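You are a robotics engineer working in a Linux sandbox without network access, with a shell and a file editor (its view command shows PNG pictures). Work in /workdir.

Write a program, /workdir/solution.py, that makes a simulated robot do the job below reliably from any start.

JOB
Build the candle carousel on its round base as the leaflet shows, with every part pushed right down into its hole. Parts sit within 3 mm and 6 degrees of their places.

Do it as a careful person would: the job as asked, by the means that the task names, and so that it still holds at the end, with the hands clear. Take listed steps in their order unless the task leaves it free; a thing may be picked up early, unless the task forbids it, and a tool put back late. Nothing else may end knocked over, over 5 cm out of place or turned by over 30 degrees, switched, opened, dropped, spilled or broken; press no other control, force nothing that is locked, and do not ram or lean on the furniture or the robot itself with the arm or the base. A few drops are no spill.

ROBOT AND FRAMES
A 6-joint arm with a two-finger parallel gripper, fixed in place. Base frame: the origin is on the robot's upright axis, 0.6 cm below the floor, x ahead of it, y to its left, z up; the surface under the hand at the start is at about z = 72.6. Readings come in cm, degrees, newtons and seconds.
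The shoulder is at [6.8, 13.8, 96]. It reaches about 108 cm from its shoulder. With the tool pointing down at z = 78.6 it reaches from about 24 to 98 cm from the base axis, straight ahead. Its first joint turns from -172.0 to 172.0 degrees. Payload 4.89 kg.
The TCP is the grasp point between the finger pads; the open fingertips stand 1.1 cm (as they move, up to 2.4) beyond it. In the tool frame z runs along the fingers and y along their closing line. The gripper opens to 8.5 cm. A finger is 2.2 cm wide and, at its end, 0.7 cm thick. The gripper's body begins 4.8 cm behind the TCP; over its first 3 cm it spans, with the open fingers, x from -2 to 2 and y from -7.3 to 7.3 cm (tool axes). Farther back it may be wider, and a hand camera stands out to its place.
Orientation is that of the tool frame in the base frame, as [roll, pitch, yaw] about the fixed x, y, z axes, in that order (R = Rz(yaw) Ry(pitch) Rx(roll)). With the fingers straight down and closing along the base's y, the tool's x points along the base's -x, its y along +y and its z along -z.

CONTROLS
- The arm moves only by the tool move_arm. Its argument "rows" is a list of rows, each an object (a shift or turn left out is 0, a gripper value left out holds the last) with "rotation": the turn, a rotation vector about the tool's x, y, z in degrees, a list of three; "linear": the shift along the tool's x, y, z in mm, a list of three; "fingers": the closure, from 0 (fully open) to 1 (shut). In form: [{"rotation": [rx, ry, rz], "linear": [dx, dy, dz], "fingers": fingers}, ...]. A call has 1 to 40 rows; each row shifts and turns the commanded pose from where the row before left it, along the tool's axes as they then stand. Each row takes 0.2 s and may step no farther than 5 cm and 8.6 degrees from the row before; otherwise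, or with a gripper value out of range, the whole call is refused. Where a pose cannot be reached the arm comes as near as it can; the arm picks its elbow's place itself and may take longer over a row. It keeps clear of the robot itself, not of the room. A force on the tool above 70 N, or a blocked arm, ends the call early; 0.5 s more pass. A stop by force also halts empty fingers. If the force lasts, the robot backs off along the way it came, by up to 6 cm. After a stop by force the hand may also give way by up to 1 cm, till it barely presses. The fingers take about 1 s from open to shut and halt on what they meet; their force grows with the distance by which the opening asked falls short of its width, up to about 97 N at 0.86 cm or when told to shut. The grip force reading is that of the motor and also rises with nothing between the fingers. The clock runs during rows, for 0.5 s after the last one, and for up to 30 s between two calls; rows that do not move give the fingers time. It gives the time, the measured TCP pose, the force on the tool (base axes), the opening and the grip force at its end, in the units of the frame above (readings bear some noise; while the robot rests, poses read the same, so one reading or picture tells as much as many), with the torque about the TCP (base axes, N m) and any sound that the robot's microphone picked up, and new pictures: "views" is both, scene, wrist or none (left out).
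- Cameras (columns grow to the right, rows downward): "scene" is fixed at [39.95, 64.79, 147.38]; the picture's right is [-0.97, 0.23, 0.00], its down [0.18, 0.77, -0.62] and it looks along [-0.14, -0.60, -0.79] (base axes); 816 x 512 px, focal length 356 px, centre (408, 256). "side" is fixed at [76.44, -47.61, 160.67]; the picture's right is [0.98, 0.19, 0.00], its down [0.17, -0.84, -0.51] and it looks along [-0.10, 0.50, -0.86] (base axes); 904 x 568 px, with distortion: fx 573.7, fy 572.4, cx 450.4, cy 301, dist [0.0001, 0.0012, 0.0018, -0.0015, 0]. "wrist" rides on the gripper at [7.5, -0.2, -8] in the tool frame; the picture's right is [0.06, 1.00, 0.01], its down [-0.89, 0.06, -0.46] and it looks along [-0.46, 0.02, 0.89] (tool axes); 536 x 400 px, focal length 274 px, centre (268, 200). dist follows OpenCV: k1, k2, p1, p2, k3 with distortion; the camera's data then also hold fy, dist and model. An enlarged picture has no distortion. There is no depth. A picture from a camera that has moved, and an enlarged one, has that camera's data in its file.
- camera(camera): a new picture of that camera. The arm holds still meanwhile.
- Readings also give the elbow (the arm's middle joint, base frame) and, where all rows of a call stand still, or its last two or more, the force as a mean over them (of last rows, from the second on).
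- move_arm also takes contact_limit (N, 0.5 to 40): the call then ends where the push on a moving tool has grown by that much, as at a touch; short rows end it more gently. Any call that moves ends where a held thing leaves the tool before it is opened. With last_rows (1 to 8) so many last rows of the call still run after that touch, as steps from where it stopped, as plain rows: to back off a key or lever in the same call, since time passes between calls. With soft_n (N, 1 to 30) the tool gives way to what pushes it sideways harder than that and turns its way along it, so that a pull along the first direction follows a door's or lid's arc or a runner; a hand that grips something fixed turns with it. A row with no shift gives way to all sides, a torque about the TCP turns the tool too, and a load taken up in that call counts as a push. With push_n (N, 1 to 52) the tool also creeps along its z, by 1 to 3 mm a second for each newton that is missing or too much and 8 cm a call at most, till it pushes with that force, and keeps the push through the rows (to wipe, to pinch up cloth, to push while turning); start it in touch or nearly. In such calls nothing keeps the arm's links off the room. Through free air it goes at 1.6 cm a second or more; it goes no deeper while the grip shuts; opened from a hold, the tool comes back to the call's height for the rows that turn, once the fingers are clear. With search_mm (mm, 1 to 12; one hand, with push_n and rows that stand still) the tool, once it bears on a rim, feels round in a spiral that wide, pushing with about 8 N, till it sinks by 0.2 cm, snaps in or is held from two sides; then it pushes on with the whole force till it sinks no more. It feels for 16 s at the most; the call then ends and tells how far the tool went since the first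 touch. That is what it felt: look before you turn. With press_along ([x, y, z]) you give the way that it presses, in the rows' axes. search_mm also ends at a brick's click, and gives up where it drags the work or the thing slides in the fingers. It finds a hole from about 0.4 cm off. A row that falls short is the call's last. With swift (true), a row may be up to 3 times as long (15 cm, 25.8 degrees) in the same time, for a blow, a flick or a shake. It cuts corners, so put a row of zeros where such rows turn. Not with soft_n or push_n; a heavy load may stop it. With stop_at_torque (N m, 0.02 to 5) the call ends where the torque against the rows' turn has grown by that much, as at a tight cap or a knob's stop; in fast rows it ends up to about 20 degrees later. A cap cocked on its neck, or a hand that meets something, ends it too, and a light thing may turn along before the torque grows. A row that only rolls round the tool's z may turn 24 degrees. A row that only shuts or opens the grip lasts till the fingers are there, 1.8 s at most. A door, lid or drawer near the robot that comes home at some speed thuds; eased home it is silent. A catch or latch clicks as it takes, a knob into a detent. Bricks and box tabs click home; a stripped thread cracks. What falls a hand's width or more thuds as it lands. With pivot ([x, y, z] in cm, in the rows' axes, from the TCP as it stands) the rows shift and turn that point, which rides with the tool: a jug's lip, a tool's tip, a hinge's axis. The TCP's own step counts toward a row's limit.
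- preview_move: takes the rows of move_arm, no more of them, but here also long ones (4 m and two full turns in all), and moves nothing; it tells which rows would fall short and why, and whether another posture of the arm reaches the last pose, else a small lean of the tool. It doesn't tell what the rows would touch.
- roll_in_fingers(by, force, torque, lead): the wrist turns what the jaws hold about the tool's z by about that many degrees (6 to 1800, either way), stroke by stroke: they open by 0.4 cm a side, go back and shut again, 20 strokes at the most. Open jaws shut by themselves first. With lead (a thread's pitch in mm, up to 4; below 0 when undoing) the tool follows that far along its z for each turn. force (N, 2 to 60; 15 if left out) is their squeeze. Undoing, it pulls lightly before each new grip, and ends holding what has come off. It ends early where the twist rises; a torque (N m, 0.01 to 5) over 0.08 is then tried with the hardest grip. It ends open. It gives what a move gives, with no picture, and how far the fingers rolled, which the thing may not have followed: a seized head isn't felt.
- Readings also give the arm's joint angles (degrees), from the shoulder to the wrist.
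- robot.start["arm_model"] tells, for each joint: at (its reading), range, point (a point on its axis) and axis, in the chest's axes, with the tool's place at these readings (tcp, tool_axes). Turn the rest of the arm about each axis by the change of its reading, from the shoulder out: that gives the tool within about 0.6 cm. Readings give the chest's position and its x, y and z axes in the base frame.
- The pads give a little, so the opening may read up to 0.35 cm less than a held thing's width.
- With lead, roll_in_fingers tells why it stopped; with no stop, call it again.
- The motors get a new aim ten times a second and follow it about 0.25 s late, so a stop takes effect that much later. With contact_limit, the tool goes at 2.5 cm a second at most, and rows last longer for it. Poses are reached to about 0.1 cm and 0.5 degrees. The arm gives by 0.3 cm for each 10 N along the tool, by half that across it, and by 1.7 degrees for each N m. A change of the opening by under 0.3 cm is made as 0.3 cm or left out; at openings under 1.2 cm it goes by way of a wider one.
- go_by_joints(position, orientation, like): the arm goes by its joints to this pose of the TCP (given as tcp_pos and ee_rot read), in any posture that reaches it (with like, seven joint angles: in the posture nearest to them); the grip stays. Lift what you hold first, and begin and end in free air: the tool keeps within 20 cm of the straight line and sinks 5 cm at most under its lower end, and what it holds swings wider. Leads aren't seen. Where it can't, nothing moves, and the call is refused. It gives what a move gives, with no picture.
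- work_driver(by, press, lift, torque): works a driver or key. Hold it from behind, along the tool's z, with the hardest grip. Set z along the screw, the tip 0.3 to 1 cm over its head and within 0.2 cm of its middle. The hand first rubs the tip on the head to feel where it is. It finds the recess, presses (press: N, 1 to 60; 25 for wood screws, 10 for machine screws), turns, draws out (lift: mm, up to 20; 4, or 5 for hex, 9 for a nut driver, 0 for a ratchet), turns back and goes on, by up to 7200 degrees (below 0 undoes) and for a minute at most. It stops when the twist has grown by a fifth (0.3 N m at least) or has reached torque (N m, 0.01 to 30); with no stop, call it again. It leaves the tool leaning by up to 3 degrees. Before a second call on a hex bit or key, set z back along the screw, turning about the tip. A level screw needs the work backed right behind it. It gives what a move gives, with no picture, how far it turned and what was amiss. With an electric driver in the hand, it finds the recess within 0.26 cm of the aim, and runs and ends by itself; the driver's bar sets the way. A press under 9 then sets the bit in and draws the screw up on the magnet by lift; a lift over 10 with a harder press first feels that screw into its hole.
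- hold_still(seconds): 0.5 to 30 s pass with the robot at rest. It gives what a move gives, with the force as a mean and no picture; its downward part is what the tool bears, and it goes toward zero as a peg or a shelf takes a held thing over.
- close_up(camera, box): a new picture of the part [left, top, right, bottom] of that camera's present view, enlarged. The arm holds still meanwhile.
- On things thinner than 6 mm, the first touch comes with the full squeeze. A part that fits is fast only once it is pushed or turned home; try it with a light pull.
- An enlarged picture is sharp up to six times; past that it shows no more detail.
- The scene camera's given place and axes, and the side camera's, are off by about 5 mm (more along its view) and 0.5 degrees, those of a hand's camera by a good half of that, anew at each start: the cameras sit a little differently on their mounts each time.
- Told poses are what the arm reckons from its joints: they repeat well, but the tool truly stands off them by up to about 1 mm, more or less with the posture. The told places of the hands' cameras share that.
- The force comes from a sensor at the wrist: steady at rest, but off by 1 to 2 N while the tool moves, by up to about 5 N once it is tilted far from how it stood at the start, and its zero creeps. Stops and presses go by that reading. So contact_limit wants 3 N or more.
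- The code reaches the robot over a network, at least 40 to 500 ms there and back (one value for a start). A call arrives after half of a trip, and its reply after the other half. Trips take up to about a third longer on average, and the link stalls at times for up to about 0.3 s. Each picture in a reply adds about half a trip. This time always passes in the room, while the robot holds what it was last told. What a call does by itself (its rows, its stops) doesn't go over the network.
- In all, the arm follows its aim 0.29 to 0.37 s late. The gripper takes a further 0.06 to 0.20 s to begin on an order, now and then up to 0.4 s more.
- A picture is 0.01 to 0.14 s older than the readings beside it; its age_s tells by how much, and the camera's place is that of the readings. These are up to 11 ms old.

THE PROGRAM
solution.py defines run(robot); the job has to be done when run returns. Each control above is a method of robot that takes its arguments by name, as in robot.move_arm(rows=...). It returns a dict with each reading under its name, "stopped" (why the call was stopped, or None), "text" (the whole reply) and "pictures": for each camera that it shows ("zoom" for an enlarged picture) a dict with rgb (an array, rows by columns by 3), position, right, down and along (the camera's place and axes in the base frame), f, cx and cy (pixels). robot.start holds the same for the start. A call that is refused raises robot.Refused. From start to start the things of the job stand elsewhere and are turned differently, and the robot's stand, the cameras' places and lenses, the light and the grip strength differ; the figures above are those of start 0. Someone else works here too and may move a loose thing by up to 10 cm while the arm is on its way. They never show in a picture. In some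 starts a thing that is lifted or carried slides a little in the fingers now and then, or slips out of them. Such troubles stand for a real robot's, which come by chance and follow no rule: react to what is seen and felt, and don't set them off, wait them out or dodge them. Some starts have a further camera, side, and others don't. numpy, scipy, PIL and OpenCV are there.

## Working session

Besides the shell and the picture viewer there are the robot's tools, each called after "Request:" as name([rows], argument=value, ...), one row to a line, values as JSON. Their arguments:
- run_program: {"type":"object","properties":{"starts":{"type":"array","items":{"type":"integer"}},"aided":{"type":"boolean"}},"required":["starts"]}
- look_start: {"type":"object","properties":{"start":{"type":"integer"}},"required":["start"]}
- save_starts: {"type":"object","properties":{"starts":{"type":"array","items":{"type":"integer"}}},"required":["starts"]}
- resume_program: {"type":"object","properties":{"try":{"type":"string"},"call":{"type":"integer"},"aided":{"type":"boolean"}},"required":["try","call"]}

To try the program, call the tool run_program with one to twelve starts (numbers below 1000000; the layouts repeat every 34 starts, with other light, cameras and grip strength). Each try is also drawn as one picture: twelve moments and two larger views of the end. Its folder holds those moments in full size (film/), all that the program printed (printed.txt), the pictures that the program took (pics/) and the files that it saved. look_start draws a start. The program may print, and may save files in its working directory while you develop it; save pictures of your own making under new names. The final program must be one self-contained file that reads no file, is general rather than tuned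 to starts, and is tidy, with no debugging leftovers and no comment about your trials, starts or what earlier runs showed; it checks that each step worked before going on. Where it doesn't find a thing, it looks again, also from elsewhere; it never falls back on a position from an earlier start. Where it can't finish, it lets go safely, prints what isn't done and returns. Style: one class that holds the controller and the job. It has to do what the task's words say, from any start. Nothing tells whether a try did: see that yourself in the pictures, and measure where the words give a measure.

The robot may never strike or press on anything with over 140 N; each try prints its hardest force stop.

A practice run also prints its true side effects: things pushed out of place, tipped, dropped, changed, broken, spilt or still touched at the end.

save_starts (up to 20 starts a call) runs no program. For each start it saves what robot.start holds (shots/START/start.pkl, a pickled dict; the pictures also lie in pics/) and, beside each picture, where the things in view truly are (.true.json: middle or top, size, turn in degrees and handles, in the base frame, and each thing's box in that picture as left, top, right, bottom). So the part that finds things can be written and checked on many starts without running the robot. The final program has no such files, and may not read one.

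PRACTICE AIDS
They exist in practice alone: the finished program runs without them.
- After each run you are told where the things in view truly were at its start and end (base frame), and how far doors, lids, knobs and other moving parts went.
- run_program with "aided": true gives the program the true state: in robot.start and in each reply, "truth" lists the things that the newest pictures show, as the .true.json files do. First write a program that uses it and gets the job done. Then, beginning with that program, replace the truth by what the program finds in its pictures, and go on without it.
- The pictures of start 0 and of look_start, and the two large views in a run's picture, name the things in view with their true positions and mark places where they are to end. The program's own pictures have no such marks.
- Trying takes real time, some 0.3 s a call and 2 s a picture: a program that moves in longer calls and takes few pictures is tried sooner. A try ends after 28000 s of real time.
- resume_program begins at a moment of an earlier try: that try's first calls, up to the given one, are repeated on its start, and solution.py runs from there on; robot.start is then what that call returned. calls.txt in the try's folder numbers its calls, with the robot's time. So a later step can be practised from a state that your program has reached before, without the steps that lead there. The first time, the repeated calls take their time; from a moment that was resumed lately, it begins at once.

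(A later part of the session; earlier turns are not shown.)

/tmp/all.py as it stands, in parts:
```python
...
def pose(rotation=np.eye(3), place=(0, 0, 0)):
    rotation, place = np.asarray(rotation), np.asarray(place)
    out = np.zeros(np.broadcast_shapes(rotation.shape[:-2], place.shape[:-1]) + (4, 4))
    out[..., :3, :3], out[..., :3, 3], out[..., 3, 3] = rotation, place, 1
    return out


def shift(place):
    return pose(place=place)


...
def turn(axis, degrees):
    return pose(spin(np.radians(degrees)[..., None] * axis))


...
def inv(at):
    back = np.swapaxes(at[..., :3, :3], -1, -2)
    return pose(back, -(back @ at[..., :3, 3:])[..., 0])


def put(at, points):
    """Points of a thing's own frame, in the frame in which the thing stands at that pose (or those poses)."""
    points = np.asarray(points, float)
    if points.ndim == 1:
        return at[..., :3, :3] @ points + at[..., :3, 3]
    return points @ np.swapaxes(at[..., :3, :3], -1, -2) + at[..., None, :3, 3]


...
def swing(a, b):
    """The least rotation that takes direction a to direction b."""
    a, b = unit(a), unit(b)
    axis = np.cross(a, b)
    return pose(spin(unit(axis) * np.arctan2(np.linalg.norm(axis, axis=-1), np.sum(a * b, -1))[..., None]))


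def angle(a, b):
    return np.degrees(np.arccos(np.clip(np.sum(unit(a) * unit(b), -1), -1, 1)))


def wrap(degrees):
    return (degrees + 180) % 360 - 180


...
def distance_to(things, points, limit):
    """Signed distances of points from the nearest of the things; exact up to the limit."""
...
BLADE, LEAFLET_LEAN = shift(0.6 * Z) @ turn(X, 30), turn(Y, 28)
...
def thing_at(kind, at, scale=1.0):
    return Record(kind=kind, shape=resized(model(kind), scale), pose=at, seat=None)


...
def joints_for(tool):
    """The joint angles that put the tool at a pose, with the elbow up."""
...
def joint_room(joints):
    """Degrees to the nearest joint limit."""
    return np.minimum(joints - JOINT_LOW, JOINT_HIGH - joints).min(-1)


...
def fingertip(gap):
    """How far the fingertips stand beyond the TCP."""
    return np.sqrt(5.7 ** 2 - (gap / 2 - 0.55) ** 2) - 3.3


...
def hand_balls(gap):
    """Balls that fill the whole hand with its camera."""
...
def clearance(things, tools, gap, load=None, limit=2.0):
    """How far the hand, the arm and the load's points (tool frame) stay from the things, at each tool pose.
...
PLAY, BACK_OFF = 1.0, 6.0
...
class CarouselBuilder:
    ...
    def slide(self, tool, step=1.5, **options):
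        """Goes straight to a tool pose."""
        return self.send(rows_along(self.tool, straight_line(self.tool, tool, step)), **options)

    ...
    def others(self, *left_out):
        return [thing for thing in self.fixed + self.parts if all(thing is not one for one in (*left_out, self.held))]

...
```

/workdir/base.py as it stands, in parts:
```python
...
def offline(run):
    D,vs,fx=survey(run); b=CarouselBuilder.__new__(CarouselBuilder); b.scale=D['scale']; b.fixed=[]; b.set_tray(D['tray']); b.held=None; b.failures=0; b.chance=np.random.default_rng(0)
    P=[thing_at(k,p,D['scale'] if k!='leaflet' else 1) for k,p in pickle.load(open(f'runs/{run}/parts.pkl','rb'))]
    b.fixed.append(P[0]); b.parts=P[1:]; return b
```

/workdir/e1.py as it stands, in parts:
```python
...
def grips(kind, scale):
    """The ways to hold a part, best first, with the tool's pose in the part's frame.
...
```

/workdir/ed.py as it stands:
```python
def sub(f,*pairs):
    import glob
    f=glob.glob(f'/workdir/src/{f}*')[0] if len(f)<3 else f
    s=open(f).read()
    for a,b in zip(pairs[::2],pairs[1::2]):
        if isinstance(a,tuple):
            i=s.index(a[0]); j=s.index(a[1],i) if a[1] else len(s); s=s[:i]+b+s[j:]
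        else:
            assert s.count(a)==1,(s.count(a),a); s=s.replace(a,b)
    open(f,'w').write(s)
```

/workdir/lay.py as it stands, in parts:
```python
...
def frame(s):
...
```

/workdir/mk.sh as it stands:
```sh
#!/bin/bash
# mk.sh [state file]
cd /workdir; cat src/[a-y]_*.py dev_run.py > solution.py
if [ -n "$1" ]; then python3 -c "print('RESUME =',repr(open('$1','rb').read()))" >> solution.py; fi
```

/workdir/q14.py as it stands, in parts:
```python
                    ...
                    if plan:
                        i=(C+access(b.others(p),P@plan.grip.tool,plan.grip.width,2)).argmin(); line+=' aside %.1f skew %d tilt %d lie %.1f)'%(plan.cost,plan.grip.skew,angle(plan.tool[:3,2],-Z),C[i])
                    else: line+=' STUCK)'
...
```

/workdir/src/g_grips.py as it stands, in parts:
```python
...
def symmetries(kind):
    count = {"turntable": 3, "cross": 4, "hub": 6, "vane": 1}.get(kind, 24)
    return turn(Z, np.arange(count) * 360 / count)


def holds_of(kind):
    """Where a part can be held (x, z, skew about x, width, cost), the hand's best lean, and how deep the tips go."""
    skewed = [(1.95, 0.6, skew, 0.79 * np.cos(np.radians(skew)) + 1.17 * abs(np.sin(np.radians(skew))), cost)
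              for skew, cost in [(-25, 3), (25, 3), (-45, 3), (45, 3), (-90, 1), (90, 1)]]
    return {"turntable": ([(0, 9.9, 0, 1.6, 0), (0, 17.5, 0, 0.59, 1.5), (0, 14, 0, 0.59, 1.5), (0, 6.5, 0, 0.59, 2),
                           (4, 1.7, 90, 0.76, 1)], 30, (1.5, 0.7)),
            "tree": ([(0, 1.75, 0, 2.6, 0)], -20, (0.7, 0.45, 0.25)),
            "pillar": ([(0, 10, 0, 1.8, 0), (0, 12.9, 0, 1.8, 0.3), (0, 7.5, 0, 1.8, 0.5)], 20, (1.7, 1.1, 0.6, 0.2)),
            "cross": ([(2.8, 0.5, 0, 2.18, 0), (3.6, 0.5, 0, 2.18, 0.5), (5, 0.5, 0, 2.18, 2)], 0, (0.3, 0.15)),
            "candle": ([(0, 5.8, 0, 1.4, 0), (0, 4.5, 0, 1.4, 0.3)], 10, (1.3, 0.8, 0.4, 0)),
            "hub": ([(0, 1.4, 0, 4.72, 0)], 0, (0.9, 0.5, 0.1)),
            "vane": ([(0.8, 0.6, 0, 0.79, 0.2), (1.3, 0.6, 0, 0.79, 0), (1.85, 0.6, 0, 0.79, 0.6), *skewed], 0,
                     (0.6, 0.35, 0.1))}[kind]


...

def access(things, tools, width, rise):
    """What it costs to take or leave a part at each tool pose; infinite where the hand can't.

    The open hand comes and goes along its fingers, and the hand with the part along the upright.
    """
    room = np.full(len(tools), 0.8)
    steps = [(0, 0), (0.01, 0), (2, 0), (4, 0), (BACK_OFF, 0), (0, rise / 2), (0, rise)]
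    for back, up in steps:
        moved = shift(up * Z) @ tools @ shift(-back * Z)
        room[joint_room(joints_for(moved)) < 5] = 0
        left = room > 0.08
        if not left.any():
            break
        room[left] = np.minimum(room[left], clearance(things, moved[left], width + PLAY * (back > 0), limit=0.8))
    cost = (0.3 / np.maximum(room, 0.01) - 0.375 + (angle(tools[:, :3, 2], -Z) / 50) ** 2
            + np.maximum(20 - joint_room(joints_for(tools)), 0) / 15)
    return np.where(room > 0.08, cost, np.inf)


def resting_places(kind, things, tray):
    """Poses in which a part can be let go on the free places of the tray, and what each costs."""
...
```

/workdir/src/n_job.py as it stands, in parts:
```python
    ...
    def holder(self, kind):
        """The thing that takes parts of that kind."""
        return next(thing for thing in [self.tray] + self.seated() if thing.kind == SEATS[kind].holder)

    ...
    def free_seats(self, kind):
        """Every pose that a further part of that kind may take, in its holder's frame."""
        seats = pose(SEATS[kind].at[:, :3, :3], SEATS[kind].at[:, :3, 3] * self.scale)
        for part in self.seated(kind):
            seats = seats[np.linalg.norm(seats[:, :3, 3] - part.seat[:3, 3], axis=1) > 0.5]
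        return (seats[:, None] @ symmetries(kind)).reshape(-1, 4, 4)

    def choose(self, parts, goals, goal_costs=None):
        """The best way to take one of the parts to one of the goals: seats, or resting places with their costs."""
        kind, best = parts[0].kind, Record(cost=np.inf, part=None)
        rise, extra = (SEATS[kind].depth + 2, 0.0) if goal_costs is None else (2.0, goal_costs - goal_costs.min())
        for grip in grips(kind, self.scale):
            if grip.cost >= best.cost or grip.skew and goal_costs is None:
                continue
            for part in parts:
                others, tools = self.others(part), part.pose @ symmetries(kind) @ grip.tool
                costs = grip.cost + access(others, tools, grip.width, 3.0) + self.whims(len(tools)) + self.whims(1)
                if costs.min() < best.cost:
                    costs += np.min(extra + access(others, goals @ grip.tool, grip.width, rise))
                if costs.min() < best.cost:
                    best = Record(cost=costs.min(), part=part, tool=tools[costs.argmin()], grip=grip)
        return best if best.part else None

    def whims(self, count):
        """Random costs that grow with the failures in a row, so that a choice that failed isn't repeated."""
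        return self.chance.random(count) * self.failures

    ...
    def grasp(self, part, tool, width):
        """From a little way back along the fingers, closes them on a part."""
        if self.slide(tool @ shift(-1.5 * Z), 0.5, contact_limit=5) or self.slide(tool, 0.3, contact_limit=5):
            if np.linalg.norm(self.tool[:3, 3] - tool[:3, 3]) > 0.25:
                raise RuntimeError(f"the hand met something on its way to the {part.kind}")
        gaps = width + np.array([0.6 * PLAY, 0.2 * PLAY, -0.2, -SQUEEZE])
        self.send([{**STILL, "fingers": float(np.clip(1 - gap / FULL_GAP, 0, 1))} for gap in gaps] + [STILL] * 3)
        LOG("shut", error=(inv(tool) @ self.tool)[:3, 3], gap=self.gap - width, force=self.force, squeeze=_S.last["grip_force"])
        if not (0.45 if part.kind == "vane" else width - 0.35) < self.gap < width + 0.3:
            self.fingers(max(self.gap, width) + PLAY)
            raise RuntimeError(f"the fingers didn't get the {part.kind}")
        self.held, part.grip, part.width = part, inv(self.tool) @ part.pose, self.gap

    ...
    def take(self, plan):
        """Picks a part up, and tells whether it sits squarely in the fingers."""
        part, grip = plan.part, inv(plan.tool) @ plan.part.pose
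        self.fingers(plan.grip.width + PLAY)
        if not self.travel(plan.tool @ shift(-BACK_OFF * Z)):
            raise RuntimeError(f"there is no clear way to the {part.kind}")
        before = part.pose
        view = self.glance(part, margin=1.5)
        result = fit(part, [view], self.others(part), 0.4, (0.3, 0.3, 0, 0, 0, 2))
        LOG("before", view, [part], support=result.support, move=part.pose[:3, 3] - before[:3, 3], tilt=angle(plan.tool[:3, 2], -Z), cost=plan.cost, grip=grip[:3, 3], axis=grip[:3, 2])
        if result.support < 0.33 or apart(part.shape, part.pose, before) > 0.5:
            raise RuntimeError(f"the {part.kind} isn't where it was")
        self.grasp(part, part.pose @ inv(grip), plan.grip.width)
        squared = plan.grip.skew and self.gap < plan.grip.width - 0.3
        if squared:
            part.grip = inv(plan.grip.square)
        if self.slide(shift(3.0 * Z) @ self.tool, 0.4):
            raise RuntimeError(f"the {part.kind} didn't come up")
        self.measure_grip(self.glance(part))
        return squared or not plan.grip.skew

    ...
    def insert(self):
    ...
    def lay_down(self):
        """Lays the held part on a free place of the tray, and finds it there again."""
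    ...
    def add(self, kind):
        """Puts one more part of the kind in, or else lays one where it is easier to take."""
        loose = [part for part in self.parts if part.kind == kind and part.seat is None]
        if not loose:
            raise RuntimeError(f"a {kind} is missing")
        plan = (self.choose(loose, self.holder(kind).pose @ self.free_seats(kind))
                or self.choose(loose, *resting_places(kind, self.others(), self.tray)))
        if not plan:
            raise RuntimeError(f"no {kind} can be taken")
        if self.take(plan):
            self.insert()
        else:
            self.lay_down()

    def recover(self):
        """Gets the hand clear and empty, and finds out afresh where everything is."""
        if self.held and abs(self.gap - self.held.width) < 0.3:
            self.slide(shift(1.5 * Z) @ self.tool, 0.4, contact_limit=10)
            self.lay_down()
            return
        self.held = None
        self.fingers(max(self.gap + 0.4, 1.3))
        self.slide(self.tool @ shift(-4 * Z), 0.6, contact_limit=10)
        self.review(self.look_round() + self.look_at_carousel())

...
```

```bash
cd /workdir && cat > q16.py <<'E'
from base import *
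for run in sys.argv[1:]:
    b=offline(run)
    for p in b.parts:
        if p.kind!='vane' or angle(p.pose[:3,2],Z)<5.5: continue
        oth=[t for t in b.others(p) if t.kind in('tray','room','leaflet','vane')]
        G=[g for g in grips('vane',b.scale) if angle((p.pose@g.tool)[:3,2],-Z)<62]
        if any(np.isfinite(access(oth,(p.pose@g.tool)[None],g.width,3))[0] for g in G if not g.skew and g.cost<5): continue
        print(run[4:],p.pose[:3,3].round(),(inv(b.tray.pose)@p.pose)[:3,3].round(1),'tilt %d'%angle(p.pose[:3,2],Z))
        for sk in (0,1):
            rows=[]
            for g in G:
                if bool(g.skew)!=sk: continue
                t=p.pose@g.tool; cs=[clearance([o],t[None],g.width+1)[0] for o in oth]
                rows.append((min(cs),oth[np.argmin(cs)].kind,round(float(joint_room(joints_for(t)))),g.skew,round(angle(t[:3,2],-Z)),joints_for(t).round(),min(clearance(oth,t[None],g.width+.5)[0],9).round(2)))
            rows.sort(key=lambda r:-r[0]); ok=[r for r in rows if r[2]>5]
            for r in rows[:1]+(ok[:1] if ok and ok[0] is not rows[0] else []): print('    %.2f'%r[0],*r[1:])
E
export OMP_NUM_THREADS=1; (python3 q16.py 012_start{2,13,15,17} > /tmp/o & python3 q16.py 012_start{22,26,31}; wait; cat /tmp/o)
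```

```text
start22 [50. 63. 74.] [13.8 32.1  1.2] tilt 32
    0.26 tray -14 0 38 [47. 87.  0. 49. 97. 41.] 0.29
    0.09 tray 16 0 29 [ 50.  72.  30.  79. 108.  41.] 0.27
    0.41 tray 56 45 16 [ 41.  49.  84. 146.  81.  40.] 0.45
start22 [34. 51. 73.] [-6.3 35.8  0.5] tilt 6
    -0.17 tray -7 0 14 [  51.   31.  122.  166.   97. -175.] 0.03
    -0.17 tray 28 0 14 [ 51.  31. 122. 166.  97.   5.] 0.03
    -0.81 tray 8 -45 39 [ 30.  35. 120. 145.  52. 160.] -0.87
start26 [36. 31. 73.] [-21.1  30.3   0.4] tilt 29
    -0.04 tray 39 0 30 [ 28.  31. 111. 112.  91.  81.] 0.08
    0.71 tray 4 45 16 [ 20.  23. 146. 183.  82.  76.] 0.62
    0.53 tray 8 45 22 [ 35.  27. 142. 185. 106.  90.] 0.44
start31 [30. 43. 74.] [-15.1  26.1   1.3] tilt 32
    -0.54 tray 59 0 49 [ 43.  46.  87.  84.  88. -36.] -0.32
    -0.18 tray -12 45 16 [ 53.  27. 124. 148. 106. 180.] -0.09
    -0.18 tray 26 45 16 [ 53.  27. 124. 148. 106.  -0.] -0.09
start2 [63. 53. 73.] [19.8 10.2  0.3] tilt 163
    -0.48 room 22 0 43 [  46.   62.   64.  120.  133. -107.] -0.42
    0.08 room 50 25 8 [  30.   51.   79.  138.   86. -118.] 0.1
start13 [44. 82. 73.] [20.4 33.3  0.1] tilt 54
    -0.08 room -14 0 55 [ 50.  90.   0.  38.  67. 106.] 0.12
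    0.56 room -14 45 10 [ 54.  87.   0.  78.  84. 121.] 0.58
    -0.09 room 41 -90 35 [ 62.  64.  65. 157. 111. -56.] -0.09
start15 [54. 54. 75.] [13.2 25.5  1.2] tilt 33
    0.51 tray 37 0 30 [ 48.  55.  67. 112. 118.   8.] 0.56
    0.68 tray 58 25 7 [ 40.  47.  82. 134.  95.   3.] 0.68
start15 [42. 60. 74.] [ 9.  38.2  0.4] tilt 31
    -1.84 room -14 0 57 [50. 90.  0. 33. 94. 33.] -1.84
    -6.66 room 13 0 42 [ 53.  74.  27.  61. 103.  33.] -6.66
    0.77 room 55 25 11 [ 48.  50.  73. 113.  91.  20.] 0.77
start15 [59. 53. 74.] [15.6 20.3  1. ] tilt 50
    -0.22 leaflet 10 0 58 [ 48.  79.  24.  62. 135.  78.] -0.12
    0.77 room 24 25 27 [33. 67. 38. 78. 90. 70.] 0.86
start15 [27. 37. 76.] [-17.5  32.6   2.3] tilt 37
    0.19 tray -5 0 29 [  32.   26.  155.  205.   74. -114.] 0.3
    -0.20 tray 7 0 51 [  11.   24.  143.  143.   43. -159.] -0.15
    0.12 tray 12 25 6 [ 46.  18. 138. 162.  92. -92.] 0.12
start17 [49. 30. 75.] [-6.1 17.7  1.2] tilt 31
    0.06 tray 38 0 32 [ 34.  38. 102. 123. 117.  14.] 0.18
    0.52 tray 39 45 17 [ 14.  31. 111. 130.  77.  -7.] 0.56
```

```bash
cd /workdir && cat > e1.py <<'E'
from ed import sub
sub('g',('def holds_of','def access'),'''def hold(place, width, cost=0.0, closing=Y):
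    return Record(place=np.array(place, float), width=width, cost=cost, closing=closing)


def holds_of(kind):
    """Where a part can be held, the hand's best lean there, and how far the fingertips may go past that place."""
    if kind == "vane":
        corners = [hold((1.95, 0, 0.6), np.abs(way) @ [0, 0.79, 1.17], 1.5, way)
                   for way in turn(X, np.array([-90, -65, -45, -25, 25, 45, 65]))[:, :3, 1]]
        blade = [hold((8.55, 0, 0.6), 4.64, 3, BLADE[:3, 1]), hold((4, 0, 0.6), 3.0, 4, BLADE[:3, 1]),
                 *(hold(put(BLADE, [7.5, y, 0]), 0.26, 3, BLADE[:3, 2]) for y in (-1.2, 1.2))]
        stem = [hold((x, 0, 0.6), 0.79, cost) for x, cost in [(1.3, 0), (0.8, 0.2), (1.85, 0.6), (-0.2, 1)]]
        return stem + corners + blade + [hold((0, 0, -0.7), 0.79, 3, X)], 0, (0.6, 0.35, 0.1)
    return {"turntable": ([hold(9.9 * Z, 1.6), *(hold(z * Z, 0.59, 1.5) for z in (17.5, 14, 6.5)),
                           hold((4, 0, 1.7), 0.76, 1, Z)], 30, (1.5, 0.7)),
            "tree": ([hold(1.75 * Z, 2.6)], -20, (0.7, 0.45, 0.25)),
            "pillar": ([hold(10 * Z, 1.8), hold(12.9 * Z, 1.8, 0.3), hold(7.5 * Z, 1.8, 0.5)], 20, (1.7, 1.1, 0.6, 0.2)),
            "cross": ([hold((x, 0, 0.5), 2.18, x - 2.8) for x in (2.8, 3.6, 5)], 0, (0.3, 0.15)),
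            "candle": ([hold(5.8 * Z, 1.4), hold(4.5 * Z, 1.4, 0.3)], 10, (1.3, 0.8, 0.4, 0.1)),
            "hub": ([hold(1.4 * Z, 4.72)], 0, (0.9, 0.5, 0.1))}[kind]


@lru_cache(None)
def grips(kind, scale):
    """The ways to hold a part, best first, with the tool's pose in the part's frame.

    A skewed grip only serves to move the part elsewhere, unless the part turns square as the fingers close.
    """
    (holds, best_lean, depths), part, found = holds_of(kind), [thing_at(kind, np.eye(4), scale)], []
    rolls = (0, 180) if kind in ("cross", "vane") else (0,)
    azimuths = range(0, 360 // len(symmetries(kind)), 15) if kind in ("turntable", "hub") else (0,)
    for spot, lean, depth, roll in product(holds, range(-180, 180, 10), depths, rolls):
        width, skew = spot.width * scale, angle(spot.closing, Y)
        hand = turn(Y, 180 + lean) @ turn(Z, roll) @ shift((depth - fingertip(width)) * Z)
        tool, square = shift(spot.place * scale) @ [swing(Y, spot.closing), np.eye(4)] @ hand
        balls = hand_balls(round(width + 0.7, 1))
        centres = put(tool @ shift(-np.arange(0, BACK_OFF)[:, None] * Z), balls[:, :3])
        if not (skew and lean % 20) and np.min(distance_to(part, centres, 5.0) - balls[:, 3]) > 0.22:
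            cost = spot.cost + 2 * (1 - depth / depths[0]) + (abs(wrap(lean - best_lean)) / 30 + roll / 90) / (1 + skew / 15)
            found += [Record(tool=turn(Z, azimuth) @ tool, square=square, skew=skew, width=width, cost=cost)
                      for azimuth in azimuths]
    return sorted(found, key=lambda grip: grip.cost)


''','        left = room > 0.08','        left = room > 0.04','np.where(room > 0.08','np.where(room > 0.04','joints_for(moved)) < 5]','joints_for(moved)) < 2]')
sub('n','''                others, tools = self.others(part), part.pose @ symmetries(kind) @ grip.tool
                costs = grip.cost + access(others, tools, grip.width, 3.0) + self.whims(len(tools)) + self.whims(1)
''','''                others, tools = self.others(part), part.pose @ symmetries(kind) @ grip.tool @ shift(asides[:, None] * Y)
                costs = grip.cost + 4 * abs(asides) + access(others, tools, grip.width, 3.0)
                costs += self.whims(len(tools)) + self.whims(1)
''','''        for grip in grips(kind, self.scale):
''','''        asides = np.array([0, -0.3, 0.3] if kind == "vane" else [0.0])
        for grip in grips(kind, self.scale):
''','(0.45 if part.kind == "vane" else width - 0.35)','(0.1 if part.kind == "vane" else width - 0.35)',
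('        squared = plan','        if self.slide(shift(3.0'),'''        squared = 0 < plan.grip.skew < 50 and abs(self.gap - 0.79 * self.scale) < 0.12
        part.grip = inv(plan.grip.square) if squared else shift((inv(plan.grip.tool) - grip)[:3, 3]) @ part.grip
''',('        plan = (self.choose(loose, self','    def recover'),'''        plan = direct = self.choose(loose, self.holder(kind).pose @ self.free_seats(kind))
        if not direct or direct.cost > 7 + 2 * self.failures:
            aside = self.choose(loose, *resting_places(kind, self.others(), self.tray))
            plan = aside if not direct or aside and aside.cost + 3 < direct.cost else direct
        if not plan:
            raise RuntimeError(f"no {kind} can be taken")
        if self.take(plan) and (plan is direct or plan.grip.skew):
            self.insert()
        else:
            self.lay_down()

''','cost=plan.cost, grip','cost=plan.cost, skew=plan.grip.skew, grip')
sub('q14.py',"skew %d tilt","w %.1f skew %d tilt","plan.cost,plan.grip.skew","plan.cost,plan.grip.width,plan.grip.skew")
E
python3 e1.py; export OMP_NUM_THREADS=1 OPENBLAS_NUM_THREADS=1; (python3 q14.py 012_start{2,13,15} & python3 q14.py 012_start{17,22,31}; wait) | sed 's/| pill | cros | cand | hub//'; ./mk.sh
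```

```text
012_start2  | turn | tree  | vane 5.1/33/-20 NONE(t163 STUCK) 11s
012_start17  | turn NONE(t104 aside 2.7 w 0.7 skew 90 tilt 37 lie 4.9) | tree NONE(t69 aside 3.1 w 2.4 skew 0 tilt 6 lie 0.0)  | vane 4.6/35/10 NONE(t11 aside 3.2 w 1.1 skew 24 tilt 20 lie 1.2) NONE(t46 aside 2.7 w 1.3 skew 45 tilt 13 lie 1.2) 17s
012_start13  | turn | tree  | vane 3.7/30/-10 NONE(t54 aside 3.6 w 1.3 skew 65 tilt 10 lie 1.2) 11s
012_start22  | turn | tree  | vane 4.2/35/10 8.1/6/0 NONE(t32 aside 2.1 w 1.2 skew 24 tilt 15 lie 1.2) 11s
012_start15  | turn | tree  | vane 5.6/49/30 NONE(t33 aside 2.2 w 1.1 skew 24 tilt 15 lie 1.2) NONE(t31 aside 1.8 w 1.1 skew 24 tilt 10 lie 1.2) NONE(t50 aside 2.0 w 1.1 skew 24 tilt 26 lie 1.2) NONE(t37 aside 4.5 w 1.1 skew 24 tilt 5 lie 1.2) 12s
012_start31  | turn | tree NONE(t114 aside 4.3 w 2.6 skew 0 tilt 15 lie 0.0)  | vane NONE(t32 aside 6.6 w 1.4 skew 45 tilt 16 lie 1.2) 11s
```

```bash
cd /workdir && ls -la && wc -l src/*.py dev_run.py && cat mk.sh && cat dev_run.py
```

```text
total 296
drwxr-xr-x  8 agent agent  4096 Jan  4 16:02 .
drwxr-xr-x 22 root  root   4096 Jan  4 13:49 ..
-rw-r--r--  1 agent agent   384 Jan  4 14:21 M0.npy
-rw-r--r--  1 agent agent  1766 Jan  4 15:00 base.py
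-rw-r--r--  1 agent agent  4007 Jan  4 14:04 cal0.py
-rw-r--r--  1 agent agent  1172 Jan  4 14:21 d1.py
-rw-r--r--  1 agent agent   902 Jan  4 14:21 d2.py
-rw-r--r--  1 agent agent  1020 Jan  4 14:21 d3.py
-rw-r--r--  1 agent agent  3852 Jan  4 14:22 d4.py
-rw-r--r--  1 agent agent  2250 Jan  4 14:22 d5.py
-rw-r--r--  1 agent agent  2879 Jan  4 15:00 dev_run.py
-rw-r--r--  1 agent agent   950 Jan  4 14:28 dev_survey.py
-rw-r--r--  1 agent agent  4236 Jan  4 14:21 dims.py
-rw-r--r--  1 agent agent  2049 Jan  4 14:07 dv.py
-rw-r--r--  1 agent agent  5002 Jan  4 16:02 e1.py
-rw-r--r--  1 agent agent   381 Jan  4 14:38 ed.py
-rw-r--r--  1 agent agent  1268 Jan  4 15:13 ev.py
-rw-r--r--  1 agent agent   192 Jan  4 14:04 h_0.npy
-rw-r--r--  1 agent agent   192 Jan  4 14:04 h_34.npy
-rw-r--r--  1 agent agent  1589 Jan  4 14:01 lay.py
-rw-r--r--  1 agent agent  4430 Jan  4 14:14 lib0.py
-rwxr-xr-x  1 agent agent   190 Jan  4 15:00 mk.sh
-rw-r--r--  1 agent agent   638 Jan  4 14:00 mont.py
drwxr-xr-x  2 agent agent  4096 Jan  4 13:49 pics
-rw-r--r--  1 agent agent  1015 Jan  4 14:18 q1.py
-rw-r--r--  1 agent agent   798 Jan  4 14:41 q10.py
-rw-r--r--  1 agent agent   490 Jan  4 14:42 q11.py
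-rw-r--r--  1 agent agent   324 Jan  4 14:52 q12.py
-rw-r--r--  1 agent agent   548 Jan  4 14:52 q13.py
-rw-r--r--  1 agent agent  1341 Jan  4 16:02 q14.py
-rw-r--r--  1 agent agent  1091 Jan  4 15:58 q15.py
-rw-r--r--  1 agent agent  1151 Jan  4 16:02 q16.py
-rw-r--r--  1 agent agent   281 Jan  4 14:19 q2.py
-rw-r--r--  1 agent agent   835 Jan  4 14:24 q3.py
-rw-r--r--  1 agent agent   700 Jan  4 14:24 q4.py
-rw-r--r--  1 agent agent   509 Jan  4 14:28 q5.py
-rw-r--r--  1 agent agent  1718 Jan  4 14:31 q6.py
-rw-r--r--  1 agent agent   862 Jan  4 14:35 q7.py
-rw-r--r--  1 agent agent  1426 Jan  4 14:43 q8.py
-rw-r--r--  1 agent agent   854 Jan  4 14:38 q9.py
drwxr-xr-x 25 agent agent  4096 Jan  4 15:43 runs
drwxr-xr-x 39 agent agent  4096 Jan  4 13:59 shots
-rw-r--r--  1 agent agent 85273 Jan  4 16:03 solution.py
drwxr-xr-x  2 agent agent  4096 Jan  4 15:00 src
drwxr-xr-x  3 agent agent  4096 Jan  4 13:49 start0
-rw-r--r--  1 agent agent   208 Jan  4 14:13 t1.py
-rw-r--r--  1 agent agent   835 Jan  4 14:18 t2.py
-rw-r--r--  1 agent agent   789 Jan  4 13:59 tools_sum.py
-rw-r--r--  1 agent agent  6116 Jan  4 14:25 trays.pkl
drwxr-xr-x  2 agent agent  4096 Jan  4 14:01 v
  277 src/a_geometry.py
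   77 src/b_things.py
  146 src/c_arm.py
  138 src/d_vision.py
  263 src/e_finding.py
   99 src/g_grips.py
  160 src/m_controller.py
  332 src/n_job.py
   53 dev_run.py
 1545 total
#!/bin/bash
# mk.sh [state file]
cd /workdir; cat src/[a-y]_*.py dev_run.py > solution.py
if [ -n "$1" ]; then python3 -c "print('RESUME =',repr(open('$1','rb').read()))" >> solution.py; fi


# ---- development harness
import pickle, time, os, traceback
DBG = 0
RESUME = None
_S = Record(calls=0, n=0, truth=None, t0=time.time(), out=open('log.txt', 'w'), b=None, shots=[])
np.set_printoptions(suppress=True, linewidth=200, precision=2)
def _fmt(v):
    if isinstance(v, np.ndarray): return '[' + ' '.join('%.2f' % x for x in v.ravel()) + ']'
    return '%.2f' % v if isinstance(v, (float, np.floating)) else str(v)
def _th(t): return dict(kind=t.kind, pose=t.pose, scale=t.shape.scale, seat=t.seat)
def LOG(tag, view=None, things=(), **k):
    _S.n += 1
    print(f'{_S.n} c{_S.calls} {tag}', *[f'{a}={_fmt(v)}' for a, v in k.items()], file=_S.out, flush=True)
    if view is not None:
        pickle.dump(dict(tag=tag, shot=view.shot, things=[_th(t) for t in things], all=[_th(t) for t in _S.b.fixed + _S.b.parts], k=k), open(f'ev{_S.n}.pkl', 'wb'))
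def MARK(b, kind):
    print(f'== {kind} {len(b.seated(kind))} call {_S.calls} parts {len(b.parts)} real {time.time()-_S.t0:.0f} cpu {time.process_time():.0f}', file=_S.out, flush=True)
    pickle.dump(dict(fixed=[_th(t) for t in b.fixed], parts=[_th(t) for t in b.parts], mount=b.mount, scale=b.scale, palette=b.palette and vars(b.palette)), open(f'state{_S.calls}.pkl', 'wb'))
def run(robot):
    class R:
        def __getattr__(s, n):
            f = getattr(robot, n)
            if n in ('start', 'Refused'): return f
            def g(**k):
                _S.calls += 1
                r = f(**k); _S.last = r
                if n == 'preview_move':
                    if 'every row' not in r['text']: LOG('PREVIEW', text=r['text'][:200])
                else:
                    extra = {a: v for a, v in r.items() if 'sound' in a or 'hear' in a}
                    if r.get('stopped') and 'contact_limit' not in k or extra: LOG('NOTE', stopped=r.get('stopped'), **extra)
                return r
            return g
    class B(CarouselBuilder):
        def picture(s, points=None):
            v = super().picture(points); p = dict(list(_S.last['pictures'].values())[0]); v.shot = len(_S.shots); _S.shots.append(0)
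            p['rgb'] = cv2.imencode('.png', np.asarray(p['rgb'], np.uint8))[1]
            pickle.dump(dict(pic=p, tool=s.tool, gap=s.gap, mount=s.mount, truth=_S.last.get('truth'), call=_S.calls), open(f'shot{v.shot}.pkl', 'wb'))
            return v
    b = _S.b = B(R())
    if RESUME:
        D = pickle.loads(RESUME)
        def mk(d):
            t = thing_at(d['kind'], d['pose'], d['scale']); t.seat = d['seat']; return t
        b.fixed, b.parts = [mk(d) for d in D['fixed']], [mk(d) for d in D['parts']]
        b.tray, b.mount, b.scale, b.palette = b.fixed[0], D['mount'], D['scale'], Record(**D['palette'])
    try:
        b.build()
    except Exception:
        print(traceback.format_exc()[-600:]); print(traceback.format_exc(), file=_S.out, flush=True)
    MARK(b, None)
```

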